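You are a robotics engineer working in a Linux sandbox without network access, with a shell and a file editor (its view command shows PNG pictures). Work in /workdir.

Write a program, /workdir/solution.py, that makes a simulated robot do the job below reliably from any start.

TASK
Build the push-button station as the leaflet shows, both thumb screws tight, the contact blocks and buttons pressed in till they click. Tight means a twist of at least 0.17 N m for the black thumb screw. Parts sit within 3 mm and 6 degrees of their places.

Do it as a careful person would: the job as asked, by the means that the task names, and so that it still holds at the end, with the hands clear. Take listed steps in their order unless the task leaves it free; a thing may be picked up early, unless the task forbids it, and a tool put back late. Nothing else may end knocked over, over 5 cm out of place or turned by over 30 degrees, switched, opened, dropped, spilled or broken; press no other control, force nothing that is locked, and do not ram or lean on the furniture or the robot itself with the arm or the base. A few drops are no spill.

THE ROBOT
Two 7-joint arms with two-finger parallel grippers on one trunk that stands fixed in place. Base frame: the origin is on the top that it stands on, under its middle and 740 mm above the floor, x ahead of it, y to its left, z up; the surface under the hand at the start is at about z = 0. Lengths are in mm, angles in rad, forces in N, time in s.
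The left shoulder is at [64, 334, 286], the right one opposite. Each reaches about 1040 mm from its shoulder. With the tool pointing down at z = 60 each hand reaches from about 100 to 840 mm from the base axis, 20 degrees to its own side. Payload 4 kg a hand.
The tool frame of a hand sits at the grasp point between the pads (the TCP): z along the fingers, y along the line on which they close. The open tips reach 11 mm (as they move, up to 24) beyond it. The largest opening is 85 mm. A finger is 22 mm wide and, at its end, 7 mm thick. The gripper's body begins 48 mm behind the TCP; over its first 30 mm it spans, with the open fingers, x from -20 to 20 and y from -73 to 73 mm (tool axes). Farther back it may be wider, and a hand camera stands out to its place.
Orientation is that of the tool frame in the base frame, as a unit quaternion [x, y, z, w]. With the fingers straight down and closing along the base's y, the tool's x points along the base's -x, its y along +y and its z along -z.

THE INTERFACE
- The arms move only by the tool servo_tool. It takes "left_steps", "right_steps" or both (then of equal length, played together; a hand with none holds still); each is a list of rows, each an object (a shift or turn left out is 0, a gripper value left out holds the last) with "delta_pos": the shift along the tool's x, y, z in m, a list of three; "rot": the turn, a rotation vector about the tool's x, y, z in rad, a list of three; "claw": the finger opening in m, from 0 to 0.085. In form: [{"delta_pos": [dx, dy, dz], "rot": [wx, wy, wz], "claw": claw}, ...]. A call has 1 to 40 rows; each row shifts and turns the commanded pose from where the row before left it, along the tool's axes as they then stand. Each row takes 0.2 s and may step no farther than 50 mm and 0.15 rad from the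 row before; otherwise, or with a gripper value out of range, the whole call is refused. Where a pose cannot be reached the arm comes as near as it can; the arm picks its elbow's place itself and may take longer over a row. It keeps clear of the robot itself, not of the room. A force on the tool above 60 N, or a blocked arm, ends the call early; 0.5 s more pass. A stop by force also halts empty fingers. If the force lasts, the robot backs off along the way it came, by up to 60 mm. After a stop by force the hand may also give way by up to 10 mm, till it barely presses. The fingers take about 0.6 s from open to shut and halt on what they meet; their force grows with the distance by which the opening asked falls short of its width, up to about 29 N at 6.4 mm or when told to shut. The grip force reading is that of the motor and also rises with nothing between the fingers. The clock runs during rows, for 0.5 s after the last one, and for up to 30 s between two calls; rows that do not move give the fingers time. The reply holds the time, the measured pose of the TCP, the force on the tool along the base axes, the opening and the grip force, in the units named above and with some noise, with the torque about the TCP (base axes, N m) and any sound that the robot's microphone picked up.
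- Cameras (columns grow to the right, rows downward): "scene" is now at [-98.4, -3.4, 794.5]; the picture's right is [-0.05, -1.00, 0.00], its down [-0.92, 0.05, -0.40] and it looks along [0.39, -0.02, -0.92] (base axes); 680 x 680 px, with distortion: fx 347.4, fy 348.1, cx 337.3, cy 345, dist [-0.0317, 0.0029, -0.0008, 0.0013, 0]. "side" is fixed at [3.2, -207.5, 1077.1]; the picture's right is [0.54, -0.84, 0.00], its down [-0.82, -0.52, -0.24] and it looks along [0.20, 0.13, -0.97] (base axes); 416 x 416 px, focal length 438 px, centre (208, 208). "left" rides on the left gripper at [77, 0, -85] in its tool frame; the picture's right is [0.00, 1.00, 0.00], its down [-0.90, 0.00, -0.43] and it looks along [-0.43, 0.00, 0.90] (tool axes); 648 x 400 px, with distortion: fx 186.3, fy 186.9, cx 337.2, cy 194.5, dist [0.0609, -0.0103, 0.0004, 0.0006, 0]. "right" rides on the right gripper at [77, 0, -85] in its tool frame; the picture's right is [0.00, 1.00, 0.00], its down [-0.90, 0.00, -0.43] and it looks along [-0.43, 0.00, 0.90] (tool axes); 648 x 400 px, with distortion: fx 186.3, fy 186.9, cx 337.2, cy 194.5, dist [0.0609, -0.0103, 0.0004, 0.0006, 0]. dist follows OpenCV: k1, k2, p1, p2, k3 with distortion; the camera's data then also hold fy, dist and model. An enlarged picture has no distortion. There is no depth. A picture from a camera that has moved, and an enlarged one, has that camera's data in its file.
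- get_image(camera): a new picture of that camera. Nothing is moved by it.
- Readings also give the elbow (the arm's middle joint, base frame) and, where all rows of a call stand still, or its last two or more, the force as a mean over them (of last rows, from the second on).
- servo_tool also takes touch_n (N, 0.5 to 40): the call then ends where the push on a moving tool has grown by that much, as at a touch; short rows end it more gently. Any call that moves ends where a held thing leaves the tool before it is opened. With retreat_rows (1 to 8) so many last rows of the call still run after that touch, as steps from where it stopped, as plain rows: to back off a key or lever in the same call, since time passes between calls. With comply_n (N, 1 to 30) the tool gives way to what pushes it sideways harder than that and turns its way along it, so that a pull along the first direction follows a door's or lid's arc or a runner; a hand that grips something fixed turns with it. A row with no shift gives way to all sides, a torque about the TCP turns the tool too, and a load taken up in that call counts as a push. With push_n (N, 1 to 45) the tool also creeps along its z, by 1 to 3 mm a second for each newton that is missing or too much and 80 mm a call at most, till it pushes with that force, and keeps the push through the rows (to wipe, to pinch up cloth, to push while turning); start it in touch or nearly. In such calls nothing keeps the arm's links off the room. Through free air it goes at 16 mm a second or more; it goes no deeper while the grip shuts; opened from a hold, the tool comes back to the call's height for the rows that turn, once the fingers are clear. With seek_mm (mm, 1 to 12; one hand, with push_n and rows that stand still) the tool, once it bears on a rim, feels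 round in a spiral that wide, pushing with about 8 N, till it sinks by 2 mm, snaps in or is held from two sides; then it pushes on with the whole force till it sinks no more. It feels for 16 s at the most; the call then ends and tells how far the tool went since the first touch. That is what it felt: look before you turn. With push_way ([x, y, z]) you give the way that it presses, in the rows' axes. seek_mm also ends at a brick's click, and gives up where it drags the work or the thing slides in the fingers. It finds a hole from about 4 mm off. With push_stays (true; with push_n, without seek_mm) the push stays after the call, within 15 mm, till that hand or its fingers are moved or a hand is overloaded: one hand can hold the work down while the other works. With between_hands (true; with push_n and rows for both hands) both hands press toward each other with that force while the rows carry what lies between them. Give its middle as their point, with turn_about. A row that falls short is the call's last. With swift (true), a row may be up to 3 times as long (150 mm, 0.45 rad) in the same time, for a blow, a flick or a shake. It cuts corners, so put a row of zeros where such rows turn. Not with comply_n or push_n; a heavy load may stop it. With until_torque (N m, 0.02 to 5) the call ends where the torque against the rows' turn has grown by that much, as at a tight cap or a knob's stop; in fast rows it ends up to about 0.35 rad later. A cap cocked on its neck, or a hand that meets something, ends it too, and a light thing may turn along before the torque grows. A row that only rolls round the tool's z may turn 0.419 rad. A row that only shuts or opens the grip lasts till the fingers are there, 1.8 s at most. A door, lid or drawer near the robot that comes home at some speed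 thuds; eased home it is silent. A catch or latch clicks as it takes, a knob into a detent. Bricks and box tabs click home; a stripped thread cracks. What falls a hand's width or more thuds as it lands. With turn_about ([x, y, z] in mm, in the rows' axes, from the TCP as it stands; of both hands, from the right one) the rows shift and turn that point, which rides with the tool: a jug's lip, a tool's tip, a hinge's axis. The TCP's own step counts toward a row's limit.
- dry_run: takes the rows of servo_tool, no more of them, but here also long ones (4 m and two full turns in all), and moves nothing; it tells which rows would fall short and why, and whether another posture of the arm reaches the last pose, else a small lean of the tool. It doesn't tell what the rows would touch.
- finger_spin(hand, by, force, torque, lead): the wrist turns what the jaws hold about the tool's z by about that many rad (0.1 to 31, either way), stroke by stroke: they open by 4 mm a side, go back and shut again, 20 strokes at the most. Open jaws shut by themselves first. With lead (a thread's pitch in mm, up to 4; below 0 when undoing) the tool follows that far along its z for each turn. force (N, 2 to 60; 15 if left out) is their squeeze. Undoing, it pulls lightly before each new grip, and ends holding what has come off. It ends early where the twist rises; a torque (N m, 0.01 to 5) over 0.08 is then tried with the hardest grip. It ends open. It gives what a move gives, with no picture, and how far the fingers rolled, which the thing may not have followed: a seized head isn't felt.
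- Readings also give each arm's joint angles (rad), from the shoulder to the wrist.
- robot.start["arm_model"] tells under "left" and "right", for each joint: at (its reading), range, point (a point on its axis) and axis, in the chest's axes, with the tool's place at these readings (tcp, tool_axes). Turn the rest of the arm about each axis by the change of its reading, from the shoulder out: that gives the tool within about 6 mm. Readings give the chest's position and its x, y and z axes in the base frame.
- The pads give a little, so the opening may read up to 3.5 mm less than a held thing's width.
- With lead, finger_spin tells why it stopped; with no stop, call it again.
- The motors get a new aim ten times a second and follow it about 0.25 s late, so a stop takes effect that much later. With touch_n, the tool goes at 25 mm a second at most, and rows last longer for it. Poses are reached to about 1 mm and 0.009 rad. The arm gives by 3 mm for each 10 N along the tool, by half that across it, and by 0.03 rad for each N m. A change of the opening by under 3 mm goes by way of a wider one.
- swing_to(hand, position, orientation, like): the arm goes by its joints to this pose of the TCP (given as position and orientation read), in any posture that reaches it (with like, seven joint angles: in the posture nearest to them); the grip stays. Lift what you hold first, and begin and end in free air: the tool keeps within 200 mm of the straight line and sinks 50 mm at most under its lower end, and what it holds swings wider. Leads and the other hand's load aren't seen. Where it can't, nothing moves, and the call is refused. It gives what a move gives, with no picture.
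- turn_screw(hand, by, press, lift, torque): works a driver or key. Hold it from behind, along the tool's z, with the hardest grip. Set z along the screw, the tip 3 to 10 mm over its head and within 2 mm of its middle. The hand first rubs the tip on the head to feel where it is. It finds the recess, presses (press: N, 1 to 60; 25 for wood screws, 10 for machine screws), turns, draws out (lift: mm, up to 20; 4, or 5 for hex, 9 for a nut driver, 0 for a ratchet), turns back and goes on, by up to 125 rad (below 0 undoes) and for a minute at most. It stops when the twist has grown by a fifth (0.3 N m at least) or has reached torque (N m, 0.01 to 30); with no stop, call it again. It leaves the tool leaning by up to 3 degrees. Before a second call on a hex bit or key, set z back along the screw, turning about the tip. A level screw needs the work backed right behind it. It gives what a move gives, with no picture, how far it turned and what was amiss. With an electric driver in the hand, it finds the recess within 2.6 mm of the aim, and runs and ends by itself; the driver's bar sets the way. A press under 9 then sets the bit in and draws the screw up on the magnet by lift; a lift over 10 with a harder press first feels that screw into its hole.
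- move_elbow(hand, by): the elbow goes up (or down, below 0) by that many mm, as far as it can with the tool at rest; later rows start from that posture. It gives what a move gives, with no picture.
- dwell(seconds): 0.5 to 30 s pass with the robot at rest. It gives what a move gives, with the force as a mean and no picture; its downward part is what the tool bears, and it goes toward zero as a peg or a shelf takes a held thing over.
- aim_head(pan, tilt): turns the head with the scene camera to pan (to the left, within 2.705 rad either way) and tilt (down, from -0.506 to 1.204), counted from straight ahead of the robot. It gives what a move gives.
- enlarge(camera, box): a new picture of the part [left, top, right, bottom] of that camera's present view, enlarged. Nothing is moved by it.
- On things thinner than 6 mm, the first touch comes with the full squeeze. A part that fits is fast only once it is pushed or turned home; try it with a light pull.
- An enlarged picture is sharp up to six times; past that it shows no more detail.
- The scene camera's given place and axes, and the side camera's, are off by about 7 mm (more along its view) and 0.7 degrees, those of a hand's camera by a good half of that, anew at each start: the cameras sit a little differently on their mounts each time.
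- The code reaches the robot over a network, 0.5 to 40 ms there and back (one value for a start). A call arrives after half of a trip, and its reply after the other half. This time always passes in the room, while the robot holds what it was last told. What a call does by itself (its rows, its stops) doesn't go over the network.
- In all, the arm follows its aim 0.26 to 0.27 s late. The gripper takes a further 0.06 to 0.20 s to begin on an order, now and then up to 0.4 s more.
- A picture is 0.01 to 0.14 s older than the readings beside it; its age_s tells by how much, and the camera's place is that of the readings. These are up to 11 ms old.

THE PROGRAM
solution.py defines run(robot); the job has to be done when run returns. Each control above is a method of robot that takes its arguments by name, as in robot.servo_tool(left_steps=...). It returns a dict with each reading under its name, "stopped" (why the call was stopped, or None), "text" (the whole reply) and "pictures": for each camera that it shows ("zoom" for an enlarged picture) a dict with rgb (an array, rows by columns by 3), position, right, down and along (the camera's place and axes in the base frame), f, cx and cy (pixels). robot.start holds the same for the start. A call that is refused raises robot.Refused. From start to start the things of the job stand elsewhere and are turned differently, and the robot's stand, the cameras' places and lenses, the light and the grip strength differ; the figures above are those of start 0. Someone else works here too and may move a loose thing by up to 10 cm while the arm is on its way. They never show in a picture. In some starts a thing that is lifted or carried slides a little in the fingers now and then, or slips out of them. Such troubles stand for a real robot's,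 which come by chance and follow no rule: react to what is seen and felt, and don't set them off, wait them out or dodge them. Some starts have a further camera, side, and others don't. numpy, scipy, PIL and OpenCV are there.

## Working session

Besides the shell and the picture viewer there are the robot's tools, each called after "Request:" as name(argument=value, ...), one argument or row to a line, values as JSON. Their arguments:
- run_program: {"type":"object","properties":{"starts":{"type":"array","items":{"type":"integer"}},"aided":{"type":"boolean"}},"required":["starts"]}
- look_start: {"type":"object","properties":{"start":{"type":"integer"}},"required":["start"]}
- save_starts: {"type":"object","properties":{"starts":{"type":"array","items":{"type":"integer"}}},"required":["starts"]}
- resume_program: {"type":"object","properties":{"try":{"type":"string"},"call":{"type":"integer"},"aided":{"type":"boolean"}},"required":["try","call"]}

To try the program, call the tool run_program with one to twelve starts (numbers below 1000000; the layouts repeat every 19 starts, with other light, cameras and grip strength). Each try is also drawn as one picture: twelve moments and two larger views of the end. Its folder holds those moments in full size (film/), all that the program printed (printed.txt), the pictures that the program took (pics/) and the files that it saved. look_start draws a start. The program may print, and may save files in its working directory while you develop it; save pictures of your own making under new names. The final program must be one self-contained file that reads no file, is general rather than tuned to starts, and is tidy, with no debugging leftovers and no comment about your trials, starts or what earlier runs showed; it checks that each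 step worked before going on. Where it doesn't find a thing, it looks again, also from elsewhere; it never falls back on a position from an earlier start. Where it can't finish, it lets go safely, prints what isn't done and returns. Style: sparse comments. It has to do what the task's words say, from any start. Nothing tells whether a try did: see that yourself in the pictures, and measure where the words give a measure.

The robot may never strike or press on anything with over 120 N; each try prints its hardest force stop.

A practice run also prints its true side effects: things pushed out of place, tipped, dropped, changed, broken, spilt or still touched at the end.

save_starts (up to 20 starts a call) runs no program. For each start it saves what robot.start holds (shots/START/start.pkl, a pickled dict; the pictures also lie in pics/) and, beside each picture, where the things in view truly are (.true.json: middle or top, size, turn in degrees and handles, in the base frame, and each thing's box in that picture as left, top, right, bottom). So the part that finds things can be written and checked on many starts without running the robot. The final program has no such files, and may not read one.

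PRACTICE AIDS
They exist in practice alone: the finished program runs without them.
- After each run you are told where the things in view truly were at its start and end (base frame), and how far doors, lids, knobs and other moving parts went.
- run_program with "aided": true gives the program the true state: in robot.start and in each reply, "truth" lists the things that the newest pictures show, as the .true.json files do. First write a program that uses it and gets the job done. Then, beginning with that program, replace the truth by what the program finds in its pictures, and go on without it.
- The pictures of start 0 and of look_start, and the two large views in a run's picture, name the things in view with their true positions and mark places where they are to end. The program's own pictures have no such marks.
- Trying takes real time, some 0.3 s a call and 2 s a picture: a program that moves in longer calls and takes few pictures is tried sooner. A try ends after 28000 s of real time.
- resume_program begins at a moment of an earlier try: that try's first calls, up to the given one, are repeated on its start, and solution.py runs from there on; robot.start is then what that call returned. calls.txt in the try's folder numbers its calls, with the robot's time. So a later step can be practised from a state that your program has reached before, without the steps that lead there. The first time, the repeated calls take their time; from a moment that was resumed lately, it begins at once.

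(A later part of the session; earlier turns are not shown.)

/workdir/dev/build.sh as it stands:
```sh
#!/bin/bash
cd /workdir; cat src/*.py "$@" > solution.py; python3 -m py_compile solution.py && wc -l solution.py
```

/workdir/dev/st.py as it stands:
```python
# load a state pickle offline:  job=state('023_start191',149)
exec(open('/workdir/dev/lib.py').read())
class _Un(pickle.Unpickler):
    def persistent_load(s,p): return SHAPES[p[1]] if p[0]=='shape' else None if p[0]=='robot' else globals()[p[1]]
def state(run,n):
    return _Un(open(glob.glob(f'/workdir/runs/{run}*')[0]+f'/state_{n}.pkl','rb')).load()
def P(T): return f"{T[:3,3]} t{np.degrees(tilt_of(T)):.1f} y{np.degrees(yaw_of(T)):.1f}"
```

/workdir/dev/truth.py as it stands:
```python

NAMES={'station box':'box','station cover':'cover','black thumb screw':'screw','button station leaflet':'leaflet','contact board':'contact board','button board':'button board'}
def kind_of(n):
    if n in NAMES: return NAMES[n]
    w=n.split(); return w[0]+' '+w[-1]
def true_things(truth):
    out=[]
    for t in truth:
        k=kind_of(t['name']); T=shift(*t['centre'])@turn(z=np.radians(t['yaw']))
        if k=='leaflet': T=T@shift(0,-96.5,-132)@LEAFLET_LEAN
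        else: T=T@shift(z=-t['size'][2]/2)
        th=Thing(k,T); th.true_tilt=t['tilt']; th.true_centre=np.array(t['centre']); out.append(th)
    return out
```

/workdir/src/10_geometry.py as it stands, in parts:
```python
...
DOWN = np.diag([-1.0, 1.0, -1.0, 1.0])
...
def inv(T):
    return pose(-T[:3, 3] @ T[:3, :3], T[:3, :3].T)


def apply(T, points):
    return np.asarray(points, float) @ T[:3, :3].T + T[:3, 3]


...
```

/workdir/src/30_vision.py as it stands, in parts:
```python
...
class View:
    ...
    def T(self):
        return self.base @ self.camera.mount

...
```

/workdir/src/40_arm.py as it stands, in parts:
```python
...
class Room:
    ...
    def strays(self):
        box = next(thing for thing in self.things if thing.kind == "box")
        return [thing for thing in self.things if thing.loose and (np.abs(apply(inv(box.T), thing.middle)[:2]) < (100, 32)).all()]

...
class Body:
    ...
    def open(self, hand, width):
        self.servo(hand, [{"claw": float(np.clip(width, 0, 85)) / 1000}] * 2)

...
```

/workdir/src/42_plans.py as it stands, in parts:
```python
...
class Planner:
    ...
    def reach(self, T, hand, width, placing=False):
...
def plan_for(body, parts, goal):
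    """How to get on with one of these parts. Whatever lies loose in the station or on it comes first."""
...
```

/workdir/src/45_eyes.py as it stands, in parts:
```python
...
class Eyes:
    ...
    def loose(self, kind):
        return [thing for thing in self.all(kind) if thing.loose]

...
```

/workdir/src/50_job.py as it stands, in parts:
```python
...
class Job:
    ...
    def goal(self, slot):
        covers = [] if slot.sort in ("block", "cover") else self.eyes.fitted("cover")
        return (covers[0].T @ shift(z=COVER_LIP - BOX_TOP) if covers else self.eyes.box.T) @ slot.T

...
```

```bash
cd /workdir && cat src/40_arm.py
```

```text
# ---------------------------------------------------------------- arms

class Trouble(Exception):
    pass


class NoWay(Trouble):
    pass


def tip_length(width):
    return np.sqrt(57.15 ** 2 - (width / 2 - 5.5) ** 2) - 32.8


@cache
def hand_boxes(width):
    """Low and high corners of the boxes that make up a hand; the first four are its fingers."""
    half, tip = width / 2, tip_length(width)
    side = [(11, half, half + 7.5, tip - 38, tip), (9, half + 7.5, half + 14.5, tip - 42, tip - 8),
            (15, half - 1, half + 35, tip - 62, tip - 39), (20, 0, max(half + 35, 66), -100, min(tip - 60, -48))]
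    boxes = [([-x, min(s * a, s * b), low], [x, max(s * a, s * b), high]) for x, a, b, low, high in side for s in (-1, 1)]
    boxes += [([-38, -38, -150], [38, 38, -100]), ([-57, -18, -122], [-31, 18, -83]), ([38, -14, -128], [101, 14, -82]),
              ([0, -46, -200], [77, 46, -146])]
    return np.array(boxes, float)


CORNERS = np.array(list(product((0, 1), repeat=3)))
SIDES = np.array([[1, 0], [0, -1], [-1, 0], [0, 1]])


@cache
def hand_points(width):
    """Points all through the fingers and the front of the gripper."""
    return np.concatenate([list(product(*(np.linspace(a, b, int((b - a) / step) + 2) for a, b in zip(low, high))))
                           for (low, high), step in zip(hand_boxes(width), (4,) * 4 + (9,) * 4)])


def box_distances(boxes, points):
    """For each box, how far the nearest of the points (3 x N) is; zero if one lies inside."""
    middles, halves = np.float32(boxes.mean(1).T[..., None]), np.float32((boxes[:, 1] - boxes[:, 0]).T[..., None] / 2)
    squares = sum(np.maximum(np.abs(axis - middle) - half, 0) ** 2 for axis, middle, half in zip(points, middles, halves))
    return np.sqrt(squares.min(1, initial=1e6))


class Chain:
    """An arm's kinematics, from the robot's own model."""

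    def __init__(self, start, hand):
        model, chest = start["arm_model"][hand], pose(start["chest position"], np.transpose(start["chest axes"]))
        self.limits = np.array(model["range"])
        self.points = apply(chest, model["point"] + [model["tcp"]])
        self.axes = unit(np.array(model["axis"]) @ chest[:3, :3].T)
        self.tool = chest[:3, :3] @ np.transpose(model["tool_axes"])
        self.points, self.axes, tool = self.forward(-np.array(model["at"]))
        self.tool = tool[:3, :3]

    def forward(self, joints):
        turns = np.array(list(accumulate((cv2.Rodrigues(v)[0] for v in self.axes * np.asarray(joints)[:, None]), np.dot)))
        links = (turns @ (self.points[1:] - self.points[:-1])[..., None])[..., 0]
        points = np.concatenate([self.points[:1], links]).cumsum(0)
        return points, (turns @ self.axes[..., None])[..., 0], pose(points[7], turns[6] @ self.tool)

    def solve(self, T, swivel=0.0, near=None):
        """Joint angles for this pose with the third one given, or None."""
        if near is None:
            upper, lower, hand = (np.linalg.norm(self.points[a] - self.points[a + 2]) for a in (1, 3, 5))
            wrist = T[:3, 3] - hand * T[:3, 2] - self.points[1]
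            span = np.linalg.norm(wrist)
            bend = np.arccos(np.clip((span ** 2 - upper ** 2 - lower ** 2) / (2 * upper * lower), -1, 1))
            if not 0.25 < bend < self.limits[3, 1] + 0.03:
                return None
            side, ahead = lower * np.sin(bend) * np.sin(swivel), lower * np.sin(bend) * np.cos(swivel)
            flat = np.sqrt(max(wrist[0] ** 2 + wrist[1] ** 2 - side ** 2, 1))
            heading = np.arctan2(wrist[1], wrist[0]) - np.arctan2(side * self.axes[2, 2], flat)
            pitch = np.arctan2(flat, wrist[2]) - np.arctan2(ahead, upper + lower * np.cos(bend))
            joints = np.array([heading * self.axes[0, 2], pitch, swivel, bend, 0, 0, 0])
            M = self.tool @ self.forward(joints)[2][:3, :3].T @ T[:3, :3] @ self.tool.T
            joints[4:] = (np.arctan2(M[1, 2], M[0, 2]) * self.axes[4, 2], np.arccos(np.clip(M[2, 2], -1, 1)),
                          np.arctan2(M[2, 1], -M[2, 0]) * self.axes[6, 2])
        else:
            joints = np.array(near, float)
        free = [0, 1, 3, 4, 5, 6]
        for _ in range(15):
            points, axes, tool = self.forward(joints)
            error = np.r_[T[:3, 3] - points[7], 300 * rotvec(T @ inv(tool))]
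            if np.abs(error).max() < 0.5:
                if near is None:
                    joints = (joints + np.pi) % (2 * np.pi) - np.pi
                return joints if self.slack(joints).min() > 0.04 else None
            J = np.c_[np.cross(axes, points[7] - points[:7]), 300 * axes].T[:, free]
            joints[free] += np.clip(np.linalg.solve(J.T @ J + 30 * np.eye(6), J.T @ error), -0.4, 0.4)
        return None

    def slack(self, joints):
        return np.minimum(joints - self.limits[:, 0], self.limits[:, 1] - joints)

    def strain(self, joints):
        """How awkward a posture is: near its limits the arm shifts its elbow by itself."""
        return np.maximum(0, np.array([0.6, 0.5, 0.5, 0.15, 0.6, 0.25, 0.9]) - self.slack(joints)) @ [2, 2, 2, 8, 2, 4, 2] \
            + 0.6 * abs(joints[2]) + 3 * max(0, 0.3 - abs(joints[5]))

    @lru_cache(8)
    def balls(self, joints):
        """Centres and radii of balls that cover the arm from above its shoulder on; the last one is the hand."""
        p, _, tool = self.forward(joints)
        centres = [p[a] + np.arange(first, count + 1)[:, None] / count * (p[b] - p[a])
                   for a, b, first, count in ((1, 3, 2, 9), (3, 5, 1, 7), (5, 6, 1, 3))]
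        return np.concatenate(centres + [apply(tool, [[10, 0, -70]])]), np.r_[np.full(17, 52.0), 68, 105]


def robot_points(chains):
    """Points on the trunk and on the columns that carry the shoulders."""
    rings = [lifted(circle(57), z) for z in range(0, 50, 6)]
    rings += [lifted(walk(rectangle(210, 56, -27), 4)[0], z) for z in range(72, 112, 6)]
    rings += [lifted(circle(26, -10 - 0.15 * (z - 100), sides=16), z) for z in range(100, 800, 12)]
    rings += [np.array([-80, 0, 810]) + 75 * sphere_points(150)]
    columns = {hand: np.concatenate([lifted(circle(48 if z < 170 else 56, *chain.points[0, :2]), z) for z in range(0, 340, 7)])
               for hand, chain in chains.items()}
    return np.concatenate(rings), columns


class Cloud:
    def __init__(self, points):
        self.points, self.columns = points, np.float32(points.T).copy()
        self.tree = cKDTree(points[np.unique(np.round(points / 5), axis=0, return_index=True)[1]])

    def distances(self, points, limit):
        """Roughly how far these points are from the cloud, or infinity beyond the limit."""
        return self.tree.query(points, eps=0.02, distance_upper_bound=limit)[0]

    def within(self, T, low, high):
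        """The points (3 x N) inside a box in the frame T."""
        x, y, z = local = np.float32(T[:3, :3].T) @ self.columns - np.float32(T[:3, 3] @ T[:3, :3])[:, None]
        return local[:, (x > low[0]) & (x < high[0]) & (y > low[1]) & (y < high[1]) & (z > low[2]) & (z < high[2])]


class Room:
    """What the arms must keep clear of."""

    def __init__(self, chains):
        self.things, self.chains, self.barred = [], chains, []
        self.table = np.c_[SIDES, [3000] * 4]
        self.trunk, self.columns = robot_points(chains)

    def cloud(self, without=()):
        points = [apply(thing.T, thing.shape.hull) for thing in self.things if thing not in without and not thing.held]
        return Cloud(np.concatenate(points + [self.trunk, *self.columns.values()]))

    def strays(self):
        box = next(thing for thing in self.things if thing.kind == "box")
        return [thing for thing in self.things if thing.loose and (np.abs(apply(inv(box.T), thing.middle)[:2]) < (100, 32)).all()]

    def bars(self, hand, T):
        """Whether the robot has said that this hand can't get to a pose like T."""
        return any(hand == who and (apart(T, barred) < np.array([15, 0.2])).all() for who, barred in self.barred)

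    def on_table(self, points, sides=4):
        """How far inside the table's far, right, near and left edges the points lie."""
        return (self.table[:sides, 2] - points[:, :2] @ self.table[:sides, :2].T).min(1)

    def off_walls(self, points):
        return self.on_table(points, 2)

    def hand_room(self, cloud, T, width, reach=30.0):
        """Free space round the fingers and round the rest of the hand, up to the reach."""
        boxes = hand_boxes(round(width))
        corners = apply(T, boxes[:, CORNERS, [0, 1, 2]].reshape(-1, 3))
        gaps = np.minimum(corners[:, 2], self.off_walls(corners) - 15).reshape(-1, 8).min(1)
        points = cloud.within(T, (-57 - reach, -78 - reach, -200 - reach), (101 + reach, 78 + reach, 25 + reach))
        gaps[8:] = np.minimum(gaps[8:], box_distances(boxes[8:], points[:, points[2] < reach - 82]))
        points = points[:, np.abs(points[0]) < 20 + reach]
        points[1] = np.abs(points[1])
        gaps[:8] = np.minimum(gaps[:8], box_distances(boxes[1:8:2], points).repeat(2))
        return min(gaps[:4].min(), reach), min(gaps[4:].min(), reach)

    def arm_room(self, cloud, hand, joints, other_joints):
        centres, radii = self.chains[hand].balls(tuple(joints))
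        others, other_radii = self.chains[other(hand)].balls(tuple(other_joints))
        spans = np.linalg.norm(centres[:, None] - others, axis=2) - radii[:, None] - other_radii
        centres, radii = centres[:-1], radii[:-1]
        return min((cloud.distances(centres[2:], 100) - radii[2:]).min(), spans.min(),
                   (np.minimum(self.off_walls(centres) - 20, centres[:, 2]) - radii).min())


def other(hand):
    return HANDS[hand == "left"]


def row(start, end):
    step = inv(start) @ end
    return {"delta_pos": (step[:3, 3] / 1000).tolist(), "rot": rotvec(step).tolist()}


# A part in a hand, the grasp that was meant, and the part's pose in the tool frame.
Load = namedtuple("Load", "thing grasp grip")


class Body:
    """The robot's moves, with the commanded poses and the last readings."""

    def __init__(self, robot):
        self.robot, self.reply = robot, robot.start
        self.chains = {hand: Chain(robot.start, hand) for hand in HANDS}
        self.room = Room(self.chains)
        self.aim = {hand: self.tool(hand) for hand in HANDS}
        self.load = dict.fromkeys(HANDS)
        self.sounds = ""

    def tool(self, hand):
        return pose(self.reply[f"{hand}_position"], Rotation.from_quat(self.reply[f"{hand}_orientation"]).as_matrix())

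    def joints(self, hand):
        return np.array(self.reply[f"{hand}_joint angles"])

    def width(self, hand):
        return self.reply[f"{hand}_width"]

    def force(self, hand):
        return np.array(self.reply.get(f"{hand}_mean force") or self.reply[f"{hand}_ft_force"])

    def solids(self, without=None):
        """Convex solids, each as points on it, that cover the robot, leaving out one arm."""
        solids = [self.room.trunk[self.room.trunk[:, 2] < 112], self.room.trunk[abs(self.room.trunk[:, 2] - 350) < 250]]
        for hand in HANDS:
            points, _, tool = self.chains[hand].forward(self.joints(hand))
            solids.append(self.room.columns[hand][::5])
            if hand != without:
                solids += [np.r_[a + 58 * SIGHTS[::3], b + 58 * SIGHTS[::3]] for a, b in zip(points[:6], points[1:7])]
                solids.append(apply(tool, hand_boxes(round(self.width(hand)))[:, CORNERS, [0, 1, 2]].reshape(-1, 3)))
        return solids

    def note(self, reply):
        self.reply = reply
        self.sounds += " ".join(line for line in reply["text"].splitlines() if "sound" in line or "heard" in line)
        return reply["stopped"]

    def servo(self, hand, rows, **options):
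        return self.note(self.robot.servo_tool(**{f"{hand}_steps": rows}, **options))

    def rest(self, hand, rows=1):
        self.servo(hand, [{}] * rows)

    def open(self, hand, width):
        self.servo(hand, [{"claw": float(np.clip(width, 0, 85)) / 1000}] * 2)

    def glide(self, hand, T, step=30.0, touch=None):
        """Go straight to T. With touch, say whether something stopped the hand; else a stop is trouble."""
        start = self.aim[hand]
        length, angle = apart(start, T)
        count = int(np.ceil(max(length / step, angle / min(0.12, step / 150), 1)))
        way = [between(start, T, i / count) for i in range(count + 1)]
        rows = [row(a, b) for a, b in zip(way, way[1:])] + ([] if touch else [{}])
        for i in range(0, len(rows), 40):
            stopped = self.servo(hand, rows[i:i + 40], **({"touch_n": touch} if touch else {}))
            if stopped:
                self.aim[hand] = self.tool(hand)
                if touch and "row's line" in stopped:
                    done = (self.tool(hand) - start)[:3, 3] @ (T - start)[:3, 3] / max(length, 1e-6) ** 2
                    self.aim[hand] = between(start, T, np.clip(done, 0, 1))
                    return True
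                raise Trouble(f"the {hand} hand was stopped: {stopped}")
        self.aim[hand] = T
        if apart(self.tool(hand), T)[0] > (3 if "out of reach" in self.reply["text"] else 12):
            self.aim[hand] = self.tool(hand)
            self.room.barred.append((hand, T))
            raise Trouble(f"the {hand} hand fell short")
        return False

    def can_reach(self, reach, rise=50):
        """Ask the robot whether the hand can close in from where it is, and rise again."""
        way = [self.aim[reach.hand], reach.hover, reach.T @ shift(z=1.5), shift(z=rise) @ reach.T]
        if "fall short" in self.robot.dry_run(**{f"{reach.hand}_steps": list(map(row, way, way[1:]))})["text"]:
            self.room.barred.append((reach.hand, reach.T))
        return not self.room.bars(reach.hand, reach.T)

    def trim(self, hand, T, within=0.3):
        """Take out the small error with which the arm has come to T."""
        for leeway in (1, 1, 1, 1, 1.2, 1.3, 1.4, 1.5, 1.7, 2, 2.3, 2.6):
            length, angle = apart(self.tool(hand), T)
            if length > 6:
                self.aim[hand] = self.tool(hand)
                raise Trouble(f"the {hand} hand isn't where it should be")
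            if np.linalg.norm((self.tool(hand) - T)[:3, 3] * [1, 1, 0.6]) < leeway * within and angle < leeway * 0.012:
                break
            if self.servo(hand, [row(self.tool(hand), between(self.tool(hand), T, 0.8)), {}]):
                self.aim[hand] = self.tool(hand)
                raise Trouble(f"the {hand} hand was stopped")
        self.aim[hand] = T

    def push(self, hand, force, rows, move=np.eye(4), **options):
        """Press straight down, and meanwhile make the move."""
        way = [between(self.aim[hand], move @ self.aim[hand], i / rows) for i in range(rows + 1)]
        steps = [row(a, b) if max(apart(a, b)) > 1e-6 else {} for a, b in zip(way, way[1:])]
        self.servo(hand, steps, push_n=force, push_way=(-self.tool(hand)[2, :3]).tolist(), **options)
        self.aim[hand] = self.tool(hand)

    def press(self, hand, force, rows=8):
        """Push till the force is there or something snaps."""
        for _ in range(4):
            self.push(hand, force, rows)
            if self.force(hand)[2] > 0.5 * force or "snap" in self.sounds:
                break

    def ease(self, hand):
        for _ in range(3):
            if self.force(hand)[2] < 3:
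                break
            self.push(hand, 1, 7)

    def carried(self, hand):
        """The part in this hand, with its pose brought up to date."""
        load = self.load[hand]
        load.thing.T = self.tool(hand) @ load.grip
        return load.thing

    def posture(self, cloud, hand, poses, margin=12.0):
        """The easiest posture in which the arm passes through these poses: (strain, joints at each) or None."""
        chain, best = self.chains[hand], None
        for swivel in (0.0, 0.45, -0.45, 0.9, -0.9):
            if best and best[0] < 0.6 * abs(swivel) + 0.2:
                break
            found = []
            for T in poses:
                joints = chain.solve(T, swivel, found[-1] if found else None)
                if joints is None or self.room.arm_room(cloud, hand, joints, self.parked(other(hand))) < margin:
                    break
                found.append(joints)
            else:
                strain = max(map(chain.strain, found))
                if not best or strain < best[0]:
                    best = strain, found
        return best

    def parked(self, hand):
        heading = 0.5 if hand == "left" else 0.0
        return np.array([heading * self.chains[hand].axes[0, 2], -0.3, 0, 1.3, 0, 1.3, 0])

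    def free_space(self, cloud, hand, joints):
        tool = self.chains[hand].forward(joints)[2]
        gaps = [*self.room.hand_room(cloud, tool, self.width(hand)),
                self.room.arm_room(cloud, hand, joints, self.joints(other(hand))) + 10]
        if self.load[hand]:
            thing, _, grip = self.load[hand]
            points = apply(tool @ grip, thing.shape.hull[::7])
            gaps += [cloud.distances(points, 40).min() - 3, points[:, 2].min()]
        return min(gaps)

    def way_room(self, cloud, hand, stops):
        """The least free space on a way through these postures."""
        least = np.inf
        for start, end in zip(stops, stops[1:]):
            for part in np.linspace(0, 1, int(np.abs(end - start).max() / 0.04) + 3)[1:]:
                least = min(least, self.free_space(cloud, hand, start + part * (end - start)))
                if least <= 0:
                    return least
        return least

    def ways(self, cloud, hand, start, end):
        """Ways between two postures, the simplest first."""
        chain = self.chains[hand]

        def moved(joints, offset):
            found = chain.solve(shift(*offset) @ chain.forward(joints)[2], near=joints)
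            return joints if found is None else found

        def freer(joints):
            options = [moved(joints, offset) for offset in (*lifted(circle(110, sides=8), 40), *lifted(circle(60, sides=8), 0))]
            return max(options, key=lambda option: self.free_space(cloud, hand, option) + 3 * self.way_room(cloud, hand, [joints, option]))

        def tucked(joints):
            return np.array([joints[0], -0.1, 0, 2.0, 0, 1.2, joints[6]])

        def vias(a, b):
            yield []
            yield [moved((a + b) / 2, (0, 0, 80))]
            a_high, b_high = moved(a, (0, 0, 90)), moved(b, (0, 0, 90))
            yield from ([a_high], [b_high], [a_high, b_high], [moved(a, (0, 0, 200)), moved(b, (0, 0, 200))],
                        [a_high, tucked(a), tucked(b), b_high], [a_high, self.parked(hand), b_high])

        yield from ([start, *via, end] for via in vias(start, end))
        a, b = freer(start), freer(end)
        yield from ([start, a, *via, b, end] for via in vias(a, b))

    def swing(self, hand, joints, T=None, splits=3):
        chain, start = self.chains[hand], self.joints(hand)
        T = chain.forward(joints)[2] if T is None else T
        try:
            stopped = self.note(self.robot.swing_to(hand=hand, position=T[:3, 3].tolist(), like=joints.tolist(),
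                                                    orientation=Rotation.from_matrix(T[:3, :3]).as_quat().tolist()))
        except self.robot.Refused as refusal:
            if not splits:
                raise NoWay(f"the {hand} arm can't get there: {refusal}")
            self.swing(hand, (start + joints) / 2, splits=splits - 1)
            return self.swing(hand, joints, T, splits - 1)
        self.aim[hand] = self.tool(hand) if stopped else T
        if stopped:
            raise Trouble(f"the {hand} arm was stopped: {stopped}")

    def travel(self, hand, joints, T=None):
        """Swing to a posture, by way of others where the direct way is tight."""
        start, cloud = self.joints(hand), self.room.cloud()
        enough = min(22, *(max(self.free_space(cloud, hand, end) - 1, 3) for end in (start, joints)))
        best, best_room = None, 0
        for way in self.ways(cloud, hand, start, joints):
            room = self.way_room(cloud, hand, way)
            if room > best_room + 2:
                best, best_room = way, room
            if best_room >= enough:
                break
        if not best:
            raise NoWay(f"there is no free way for the {hand} arm")
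        for stop in best[1:-1]:
            if np.abs(stop - self.joints(hand)).max() > 0.05:
                self.swing(hand, stop)
        self.swing(hand, joints, T)

    def park(self, hand):
        if np.abs(self.joints(hand) - self.parked(hand)).max() > 0.3:
            self.travel(hand, self.parked(hand))

    def bring(self, reach, alone=True):
        """Take a hand to where it begins to close in; say whether it got there."""
        if alone:
            self.park(other(reach.hand))
        try:
            self.travel(reach.hand, reach.joints, reach.hover)
        except NoWay:
            self.room.barred.append((reach.hand, reach.T))
            return False
        return True
```

```bash
cd /workdir && cat src/45_eyes.py && cat src/10_geometry.py
```

```text
# ---------------------------------------------------------------- looking

PARTS = {"green block": 2, "red block": 1, "cover": 1, "screw": 2,
         **{f"{colour} {sort}": 1 for colour in COLOURS for sort in ("plate", "button")}}
SHOWN_AS = {"pale": ["cover"], **{colour: [kind for kind in PARTS if kind.startswith(colour)] for colour in COLOURS},
            "dark": ["screw", "green button", "blue button", "green block", "red block"]}
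ON_TABLE = (6, 6, 1e-3, 1e-4, 1e-4, 0.05)


def around(spot, radius):
    return spot + radius * np.r_[np.eye(3), -np.eye(3)] * [1, 1, 0.5]


def blobs(view, mask, height, least):
    """The patches of a mask that cover at least so many square millimetres, largest first: (spot, mask)."""
    mask = cv2.morphologyEx(mask.astype(np.uint8), cv2.MORPH_OPEN, np.ones((3, 3), np.uint8))
    count, labels, stats, centres = cv2.connectedComponentsWithStats(mask)
    spots = view.ground(centres, height)
    areas = [stats[i, cv2.CC_STAT_AREA] * view.grain(spots[i]) ** 2 if i else 0 for i in range(count)]
    return [(spots[i], labels == i) for i in np.argsort(areas)[::-1][:6] if areas[i] >= least]


def nudged(T, x):
    return T @ shift(*x[:2]) @ turn(z=x[2])


class Eyes:
    """Finds things and keeps the room's list of them true."""

    def __init__(self, body):
        self.body, self.room, pictures = body, body.room, body.robot.start["pictures"]
        self.head = camera_pose(pictures["scene"])
        self.cameras = {name: Camera(pictures[name], self.head if name == "scene" else body.tool(name))
                        for name in ("scene", *HANDS)}
        self.box = Thing("box", np.eye(4))
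        self.room.things.append(self.box)

    def base(self, name):
        return self.head if name == "scene" else self.body.tool(name)

    def all(self, kind):
        return [thing for thing in self.room.things if kind in (thing.kind, thing.sort)]

    def loose(self, kind):
        return [thing for thing in self.all(kind) if thing.loose]

    def fitted(self, kind):
        return [thing for thing in self.all(kind) if thing.fitted]

    def missing(self):
        return [kind for kind, count in PARTS.items() if len(self.all(kind)) < count]

    def picture(self, name, low, high):
        picture = self.body.robot.enlarge(camera=name, box=np.round(np.r_[low, high]).astype(int).tolist())["pictures"]["zoom"]
        if name == "scene":
            self.head = camera_pose(picture)
        return picture

    def view(self, name, points, margin=0.0, wide=False):
        """An enlarged picture of these points."""
        camera = self.cameras[name]
        local = apply(inv(self.base(name) @ camera.mount), points)
        depth = np.maximum(local[:, 2:], 30)
        pixels, pad = local[:, :2] / depth * camera.f + camera.centre, margin / depth * camera.f
        low, high = np.clip((pixels - pad).min(0), 0, camera.size), np.clip((pixels + pad).max(0), 0, camera.size)
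        half = np.minimum(max(((high - low) / camera.size).max(), 1 / 6), 1) * camera.size / 2
        centre = np.clip((low + high) / 2, half, camera.size - half)
        picture = self.picture(name, centre - half, centre + half)
        blind = self.body.solids(name) if wide or name == "scene" else ()
        return View(picture, camera, self.base(name), None if name == "scene" else self.body.width(name), blind)

    def near(self, spot, reach, without=None):
        """The parts, and the box, that come this close to a spot."""
        return [thing for thing in self.room.things if thing is not without and thing.sort not in ("board", "leaflet")
                and np.linalg.norm(thing.middle - spot) < thing.shape.radius + reach]

    def hiders(self, thing):
        return self.near(thing.middle, thing.shape.radius + 60, thing)

    def levels(self, spot, reach):
        """The lowest and the highest level on which a part that lies about this spot may rest."""
        low, high = 0, 0
        for thing in (self.box, *self.all("board")):
            inside = (thing.shape.corners[:, :2].max(0) - np.abs(apply(inv(thing.T), spot)[:2])).min()
            if inside > -reach:
                high = max(high, {"box": 76, "button board": PLATE_REST}.get(thing.kind, BOARD_TOP))
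            if inside > reach and thing is not self.box:
                low = BOARD_TOP
        return low, high

    def off_table(self, view):
        rows, columns = np.mgrid[:view.size[1]:4, :view.size[0]:4]
        outside = self.room.on_table(view.ground(np.stack([columns, rows], -1), 0)) < 5
        return cv2.resize(np.uint8(outside.reshape(rows.shape)), tuple(view.size), interpolation=cv2.INTER_NEAREST) > 0

    # The table and what stands on it

    def furnish(self):
        """Find the table's edges, the leaflet and the two boards; return the box as this camera sees it."""
        view = self.view("scene", lifted(rectangle(900, 1700, 350), 0))
        paints = paint_maps(view.rgb, view.camera.table)
        top = [np.argwhere(mask)[::3, ::-1] for _, mask in blobs(view, paints["table"] > 0.7, 0, 20000)]
        if not top:
            raise Trouble("the table can't be seen")
        top = view.ground(np.concatenate(top), 0)[:, :2]
        normals = SIDES @ turn(z=np.radians((cv2.minAreaRect(np.float32(top))[2] + 45) % 90 - 45))[:2, :2].T
        self.room.table = np.c_[normals, np.percentile(top @ normals.T, 99.7, axis=0)]

        starts = [shift(x, y) @ turn(z=yaw - np.pi / 2) @ LEAFLET_LEAN
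                  for x, y, yaw in product(range(320, 640, 20), range(-400, 401, 25), np.linspace(-0.45, 0.45, 7))]
        found = [self.settle(view, "leaflet", starts, 4.0)]
        free = ~view.silhouette([found[0].corners]) & ~self.off_table(view)
        boxes = []
        for spot, _ in blobs(view, (paints["yellow"] > 0.5) & free, 30, 1500)[:2]:
            starts = [shift(spot[0] + x, spot[1] + y) @ turn(z=yaw)
                      for x, y, yaw in product((-15, 0, 15), (-15, 0, 15), np.arange(72) * np.pi / 36)]
            boxes.append(self.settle(self.view("scene", around(spot, 140)), "box", starts, 1.2))
        if not boxes:
            raise Trouble("the box can't be seen")
        free &= ~view.silhouette([strongest(boxes).corners])
        for spot, _ in blobs(view, (paints["wood"] > 0.5) & free, BOARD_TOP, 7000)[:2]:
            starts = [shift(spot[0] + x, spot[1] + y) @ turn(z=yaw)
                      for x, y, yaw in product(range(-50, 51, 25), range(-50, 51, 25), np.arange(48) * np.pi / 24)]
            close = self.view("scene", around(spot, 210))
            found.append(strongest(self.settle(close, kind, starts, 2.0) for kind in ("contact board", "button board")))
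        self.room.things = [thing for thing in self.room.things if thing.sort not in ("board", "leaflet")] + found
        return strongest(boxes)

    def settle(self, view, kind, starts, grain):
        """Find a large thing that stands flat on the table."""
        clues = Clues(view, starts[len(starts) // 2][:3, 3], grain)
        poses = search(clues, kind, starts, [6 * grain, 6 * grain, 0], [0, 0, 0.08], keep=4)
        matches = [Match(clues, kind, T, ON_TABLE) for T in poses]
        if kind != "leaflet":
            matches += [Match(clues, kind, strongest(matches).T @ turn(z=yaw), ON_TABLE) for yaw in (np.pi / 2, np.pi, -np.pi / 2)]
        return strongest(matches)

    def box_in(self, view, grain):
        """The box as a camera that isn't yet calibrated sees it, and the same turned end for end."""
        clues = Clues(view, self.box.middle, grain)
        starts = [shift(*offset) @ self.box.T for offset in product((-14, 0, 14), (-14, 0, 14), (-6, 6))]

        def fitted(T):
            rough, _ = refine([view], self.box.shape, T, (8, 8, 8, 0.02, 0.02, 0.02), blur=2.5)
            return Match(clues, "box", rough, (8, 8, 8, 0.03, 0.03, 0.03))

        best = strongest(map(fitted, search(clues, "box", starts, [8, 8, 5], [0.01, 0.01, 0.03], keep=6)))
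        return [fitted(best.T @ turn(z=yaw)) for yaw in (0, np.pi)]

    def calibrate(self, hand, views):
        """Find from views of the box where it stands and how the camera sits on the hand."""
        camera, points = self.cameras[hand], self.box.shape.creases[::9, :3]
        matches = max(zip(*(self.box_in(view, 1.2) for view in views)), key=lambda way: sum(match.support for match in way))
        sights = [(view.base, apply(inv(view.T) @ match.T, points)) for view, match in zip(views, matches) if match.support > 0.8]
        start = levelled(strongest(matches).T)
        start[2, 3] = 0

        def misfit(x):
            gaps = []
            for base, seen in sights:
                meant = apply(inv(base @ camera.mount @ twist(x[3:])) @ nudged(start, x), points)
                gaps.append((meant[:, :2] / meant[:, 2:] * seen[:, 2:] - seen[:, :2]).ravel())
            return np.concatenate(gaps + [x[3:6] / 10, x[6:] * 100])

        fit = least_squares(misfit, np.zeros(9), x_scale=[1, 1, 0.01, 1, 1, 1, 0.01, 0.01, 0.01])
        if len(sights) < 3 or fit.fun.std() > 0.45:
            raise Trouble(f"the {hand} camera's views of the box don't agree")
        self.box.T, camera.mount = nudged(start, fit.x), camera.mount @ twist(fit.x[3:])

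    def calibrate_scene(self):
        view = self.view("scene", around(self.box.middle, 140))
        match = self.box_in(view, 1.2)[0]
        if match.support > 0.6:
            seen, _ = refine([view], match.shape, levelled(match.T), (8, 8, 10, 0.005, 0.005, 0.02))
            view.camera.mount = inv(view.base) @ self.box.T @ inv(seen) @ view.T

    # Loose parts

    def scan(self, name, spot, radius):
        """Look over a stretch of the table: drop the loose parts that have gone from it, add those that are new."""
        view = self.view(name, around(spot, radius), wide=True)
        paints, robot = paint_maps(view.rgb, view.camera.table), view.silhouette(view.robot)
        bare, seen = np.maximum(paints["table"], paints["wood"]) * (paints["dark"] < 0.5), []
        for thing in [thing for thing in self.room.things if thing.loose]:
            mask = view.silhouette([(thing.corners + thing.middle) / 2])
            if view.inside(view.pixels(thing.middle), 10) and mask.any() and not robot[mask].any():
                if bare[mask].mean() > 0.85:
                    self.room.things.remove(thing)
                else:
                    seen.append(thing)
        closed = robot | self.off_table(view)
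        for paint, kinds in SHOWN_AS.items():
            for _ in range(8):
                known = [thing.middle + (thing.corners - thing.middle) * (1 + 6 / thing.shape.radius)
                         for thing in self.room.things if thing.sort != "board" and (thing is not self.box or paint not in COLOURS)]
                mask = (paints[paint] > 0.5) & ~closed & ~view.silhouette(known)
                news = [blob for blob in blobs(view, mask, 25, {"pale": 2000, "dark": 200}.get(paint, 110))
                        if np.linalg.norm(blob[0] - spot) < 1.6 * radius]
                if not news or paint == "dark" and not set(kinds) & set(self.missing()):
                    break
                closed |= news[0][1]
                self.adopt(name, news[0][0], kinds, seen)
        return view

    def adopt(self, name, spot, kinds, seen):
        """Take a closer look at something new, and list it if it is a part."""
        reach = 100 if "cover" in kinds else 30
        view = self.view(name, around(spot, reach + 35), wide=True)
        for match in recognise(view, kinds, spot, self.levels(spot, reach), self.near(spot, 110)):
            unseen = [thing for thing in self.loose(match.kind) if thing not in seen]
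            if match.support < 0.5 or match.score < 200:
                continue
            if match.kind not in self.missing():
                if not unseen or match.support < 0.7 or match.colour < 400:
                    continue
                self.room.things.remove(min(unseen, key=lambda thing: np.linalg.norm(thing.middle - match.middle)))
            self.room.things.append(match)
            seen.append(match)
            return

    def search_station(self, name, kind):
        """Look for a part that has fallen into the box or onto it."""
        found = []
        for x, y in product(np.linspace(-80, 80, 3 if kind == "cover" else 7), (0,)):
            spot = apply(self.box.T, [x, y, 65 if self.fitted("cover") or kind == "cover" else 30])
            view = self.view(name, around(spot, 130 if kind == "cover" else 60), wide=True)
            lowest = BOX_TOP - 12 if self.fitted("cover") else BOX_FLOOR
            found += [match for match in recognise(view, [kind], spot, (lowest, 76), self.near(spot, 110))
                      if match.support > 0.6 and match.score > 300 and not match.miscoloured
                      and all(np.linalg.norm(match.middle - twin.middle) > 15 for twin in self.all(match.sort))]
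        if found:
            self.room.things.append(strongest(found))

    def survey(self):
        for y in (0, 330, -330):
            self.scan("scene", np.array([320.0, y, 0]), 300)

    def refresh(self, hand, thing):
        """Fit a loose part anew in a close view; say whether it is there."""
        view = self.view(hand, thing.corners, 14, wide=True)
        levels = self.levels(thing.middle, thing.shape.radius + 5)
        match = recognise(view, [thing.kind], thing.middle, levels, self.hiders(thing))[0]
        if match.support < 0.5 or match.score < 200 or match.miscoloured:
            return False
        thing.T = match.T
        return True

    def study(self, hand, target):
        """Look closely at a loose part and at everything that lies next to it."""
        spot = target.middle
        view = self.scan(hand, spot, 125)
        for board in self.all("board"):
            board.T = refine([view], board.shape, board.T, (3, 3, 1e-3, 1e-4, 1e-4, 0.01), self.near(spot, 200), 2.0)[0]
        if target in self.room.things and not self.refresh(hand, target):
            self.room.things.remove(target)
            self.scan(hand, spot, 125)
        for thing in self.near(spot, 70, target):
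            if thing.loose:
                self.refresh(hand, thing)

    def confirm(self, hand, thing):
        """A last look before the grasp; say whether the part still lies as it did."""
        view = self.view(hand, thing.corners, 8)
        flat = abs(thing.T[2, 2]) > 0.9999
        spread = (1.5, 1.5, 0.2, 1e-4, 1e-4, 0.03) if flat else (1.5, 1.5, 1, 0.03, 0.03, 0.03)
        T, (support,) = refine([view], thing.shape, thing.T, spread, self.hiders(thing))
        if support < 0.45 or apart(T, thing.T)[0] > 3:
            return False
        thing.T = T
        return True

    # Parts in the hand and in the station

    def in_hand(self, hand):
        """Measure how the part sits in the fingers."""
        load = self.body.load[hand]
        view = self.view(hand, self.body.carried(hand).corners, 12)
        view.base = np.eye(4)
        clues = Clues(view, apply(load.grip, load.thing.shape.middle), 1.0 if load.thing.sort == "cover" else 0.6)
        kept = Match(clues, load.thing.kind, load.grip, (1.0, 0.4, 0.4, 0.01, 0.02, 0.01))
        slid = strongest(Match(clues, load.thing.kind, T, (2, 0.4, 2, 0.02, 0.1, 0.02))
                         for T in search(clues, load.thing.kind, [load.grip], [5, 0.3, 5], [0.02, 0.25, 0.02], keep=2))
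        best = slid if slid.support > kept.support + 0.12 and slid.score > kept.score else kept
        if best.support > 0.45:
            twisted = inv(best.T) @ load.grip
            self.body.load[hand] = load._replace(grip=best.T @ turn(z=yaw_of(twisted) * (best.shape.symmetry == 0)))
        return best.support > 0.45

    def station(self, hand, spot=None, without=None):
        """Fit the box, and the cover on it, anew; say whether they are there.

        With a spot, that is done in a close view of it; else in a view of the whole, and for a box that has slid a little.
        The part named in without has just been put in and is left where it is.
        """
        view = self.view(hand, self.box.corners, 15) if spot is None else self.view(hand, around(spot, 60))
        riders = [thing for thing in self.room.things if thing.fitted and thing is not without]
        things = [self.box] + [thing for thing in riders if thing.sort == "cover"]
        if self.body.load[hand]:
            self.body.carried(hand)

        def fit(offset):
            def poses(x):
                box = nudged(self.box.T @ shift(*offset), x)
                return [box] + [nudged(box @ inv(self.box.T) @ cover.T, x[3:]) for cover in things[1:]]

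            x, supports = align([(view, thing.shape, self.hiders(thing)) for thing in things],
                                lambda x: [(view.T, T) for T in poses(x)], (1.5, 1.5, 0.01, 0.3, 0.3, 0.003))
            return np.mean(supports) - 0.008 * np.hypot(*offset), poses(x)

        offsets = product((0, -3, 3, -6, 6), (0, -3, 3)) if spot is None else [(0, 0)]
        support, found = max(map(fit, offsets), key=lambda option: option[0])
        if support > 0.6:
            self.move_station(found[0], riders)
            things[-1].T = found[-1]
        return support > 0.6

    def find_station(self):
        """Find the box again with the head's camera after it has been moved."""
        view = self.view("scene", around(self.box.middle, 240))
        starts = [shift(x, y) @ self.box.T @ turn(z=yaw)
                  for x, y, yaw in product(range(-120, 121, 15), range(-120, 121, 15), np.linspace(-0.8, 0.8, 17))]
        rough = search(Clues(view, self.box.middle, 1.8), "box", starts, [8, 8, 0], [0, 0, 0.08], keep=3)
        view = self.view("scene", around(apply(rough[0], self.box.shape.middle), 160))
        clues, riders = Clues(view, self.box.middle, 1.2), [thing for thing in self.room.things if thing.fitted]
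        best = strongest(Match(clues, "box", T, ON_TABLE, [Thing(thing.kind, T @ inv(self.box.T) @ thing.T) for thing in riders])
                         for T in rough)
        if best.support > 0.5:
            self.move_station(best.T, riders)

    def move_station(self, T, riders):
        for thing in riders:
            thing.T = T @ inv(self.box.T) @ thing.T
        self.box.T = T

    def seat(self, hand, thing):
        """A part's pose in the station as a close view shows it, or None if it isn't there."""
        view = self.view(hand, thing.corners, 10)
        spread = (0.5, 0.5, 3, 0.03, 0.03, 0.02) if thing.sort in ("block", "button") else (1.5, 1.5, 0.7, 0.04, 0.04, 0.04)
        T, (support,) = refine([view], thing.shape, thing.T, spread, self.hiders(thing))
        return T if support > 0.5 else None


"""Builds the push-button station: contact blocks, cover, thumb screws, legend plates, buttons.

Lengths are in mm, angles in rad, poses are 4 x 4 matrices. The frame of the box and of the parts
in it has x to the right and y to the back, as seen from the side marked FRONT.
"""
from collections import namedtuple
from functools import cache, cached_property, lru_cache, partial
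from itertools import accumulate, islice, product

import cv2
import numpy as np
from scipy.optimize import least_squares
from scipy.spatial import ConvexHull, cKDTree
from scipy.spatial.transform import Rotation

# ---------------------------------------------------------------- poses

DOWN = np.diag([-1.0, 1.0, -1.0, 1.0])
HANDS = ("left", "right")


def pose(position=(0, 0, 0), axes=np.eye(3)):
    T = np.eye(4)
    T[:3, :3], T[:3, 3] = axes, position
    return T


def shift(x=0.0, y=0.0, z=0.0):
    return pose((x, y, z))


def turn(x=0.0, y=0.0, z=0.0):
    return pose(axes=cv2.Rodrigues(np.array([x, y, z], float))[0])


def inv(T):
    return pose(-T[:3, 3] @ T[:3, :3], T[:3, :3].T)


def apply(T, points):
    return np.asarray(points, float) @ T[:3, :3].T + T[:3, 3]


def unit(v):
    return v / np.maximum(np.linalg.norm(v, axis=-1, keepdims=True), 1e-9)


def rotvec(T):
    sine = np.array([T[2, 1] - T[1, 2], T[0, 2] - T[2, 0], T[1, 0] - T[0, 1]]) / 2
    size, cosine = np.sqrt(sine @ sine), (T[0, 0] + T[1, 1] + T[2, 2] - 1) / 2
    if cosine < -0.9:
        return Rotation.from_matrix(T[:3, :3]).as_rotvec()
    return sine * np.arctan2(size, cosine) / max(size, 1e-12)


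def tilt_of(T):
    return np.arccos(np.clip(T[2, 2], -1, 1))


def yaw_of(T):
    return np.arctan2(T[1, 0] - T[0, 1], T[0, 0] + T[1, 1])


def levelled(T):
    return shift(*T[:3, 3]) @ turn(z=yaw_of(T))


def apart(A, B):
    return np.linalg.norm(A[:3, 3] - B[:3, 3]), np.linalg.norm(rotvec(inv(A) @ B))


def between(A, B, part):
    return pose(A[:3, 3] + part * (B[:3, 3] - A[:3, 3]), (A @ turn(*part * rotvec(inv(A) @ B)))[:3, :3])


def sphere_points(count):
    z = 1 - (2 * np.arange(count) + 1) / count
    angle = np.arange(count) * np.pi * (3 - np.sqrt(5))
    return np.c_[np.sqrt(1 - z * z) * np.cos(angle), np.sqrt(1 - z * z) * np.sin(angle), z]
```

```bash
cd /workdir && dev/build.sh && cat dev/lib.py | head -40 && cat > dev/t5.py <<'EOF'
exec(open('/workdir/dev/st.py').read())
job=state('025_start207',138);b=job.body;B=inv(job.eyes.box.T)
for th in b.room.things: print(th.kind,th.loose,P(B@th.T))
print([ (t.kind,t.middle) for t in b.room.strays()])
t=time.time();p=plan_for(b,job.eyes.loose('green block'),job.goal(job.slots[0]))
print(time.time()-t,p.purpose,p.cost,p.reach.hand,P(B@p.reach.T@DOWN),apply(B,p.thing.middle))
EOF
python dev/t5.py
```

```text
2307 solution.py
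import glob,pickle,sys,time,os
os.environ.setdefault('OPENBLAS_NUM_THREADS','1')
for _f in sorted(glob.glob('/workdir/src/*.py'))+['/workdir/dev/truth.py']:
    exec(compile(open(_f).read(),_f,'exec'))
np.set_printoptions(precision=2,suppress=True,linewidth=170)
DATA=sorted(glob.glob('/workdir/runs/009*')+glob.glob('/workdir/runs/014*'))
def load(run):
    d=pickle.load(open(run+'/data.pkl','rb'))
    for l in d['log']: l['pic']['rgb']=cv2.imdecode(l['pic']['rgb'],1)
    if 'start' in d and 'truth' in d['start']: d['things']=true_things(d['start']['truth'])
    return d
def montage(out,ims,cols,scale=1,labels=None):
    ims=[cv2.resize(np.ascontiguousarray(i[...,::-1]),None,fx=scale,fy=scale,interpolation=cv2.INTER_AREA if scale<=1 else cv2.INTER_CUBIC) for i in ims]
    H=max(i.shape[0] for i in ims);W=max(i.shape[1] for i in ims);o=[]
    for k,i in enumerate(ims):
        c=np.zeros((H,W,3),np.uint8);c[:i.shape[0],:i.shape[1]]=i
        if labels: cv2.putText(c,str(labels[k]),(3,12),0,0.4,(0,255,255),1)
        o.append(c)
    while len(o)%cols:o.append(np.zeros((H,W,3),np.uint8))
    cv2.imwrite(out,np.vstack([np.hstack(o[i:i+cols]) for i in range(0,len(o),cols)]))
MOUNT0=pose([77,0,-84.5],np.transpose([[0,1,0],[-np.cos(.445),0,-np.sin(.445)],[-np.sin(.445),0,np.cos(.445)]]))
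def views_of(d):
    cams={}
    for l in d['log']:
        c=l['cam'];p=l['pic']
        base=camera_pose(p) if c=='scene' else l['tool']
        if c not in cams:
            cams[c]=Camera(p,base)
            if c!='scene': cams[c].mount=MOUNT0.copy()
        l['view']=View(p,cams[c],base,l['width'])
    return cams
def overlay(view,items,scale=1,crop=None):
    im=cv2.resize(view.rgb,None,fx=scale,fy=scale,interpolation=cv2.INTER_CUBIC)
    for shape,T,*o in items:
        m=Marks(view,shape,T,1,o[0] if o else ()); s=m.support(inv(view.T)@T)
        for p,k in zip(m.pixels,s): cv2.circle(im,tuple(np.round(((p+.5)*scale-.5)*16).astype(int)),14,(255,255,0) if k else (255,0,255),-1,cv2.LINE_AA,4)
    if crop is not None:
        u=view.pixels(apply(items[0][1],items[0][0].middle))*scale; w,h=crop
        x=int(np.clip(u[0]-w/2,0,max(im.shape[1]-w,0)));y=int(np.clip(u[1]-h/2,0,max(im.shape[0]-h,0)));im=im[y:y+h,x:x+w]
    return im
box False [0. 0. 0.] t0.0 y0.0
leaflet False [   4.6  -211.25   -0.  ] t63.0 y156.6
contact board False [250.79 -41.07  -0.  ] t0.0 y171.5
button board False [-245.35   24.11    0.  ] t0.0 y168.4
cover True [ 320.23 -155.33    4.6 ] t10.4 y166.5
red button True [58.05 97.48  0.  ] t0.0 y-98.8
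red block True [-112.14  161.29    0.  ] t0.0 y-102.5
blue plate True [-167.36   63.07   20.75] t0.0 y168.5
screw True [  40.28 -128.47   -0.  ] t0.0 y-98.8
screw True [170.24 -26.46  10.  ] t0.0 y-98.8
green block True [409.   -12.35  -0.  ] t0.0 y162.8
green plate True [-233.71   76.25   21.04] t0.0 y168.5
green button True [-423.65  -39.34   -4.03] t0.0 y-98.8
red plate True [-303.12   88.26   16.8 ] t0.0 y168.1
blue button True [-328.07  177.22   -0.  ] t0.0 y-98.8
green block True [-56.88   7.43  25.53] t91.3 y-92.4
[('green block', array([ 280.02, -151.89,   25.17]))]
2.8022711277008057 aside 3.0687359805544157 right [409.   -12.35  41.09] t0.0 y72.8 [409.   -12.35  16.65]
```

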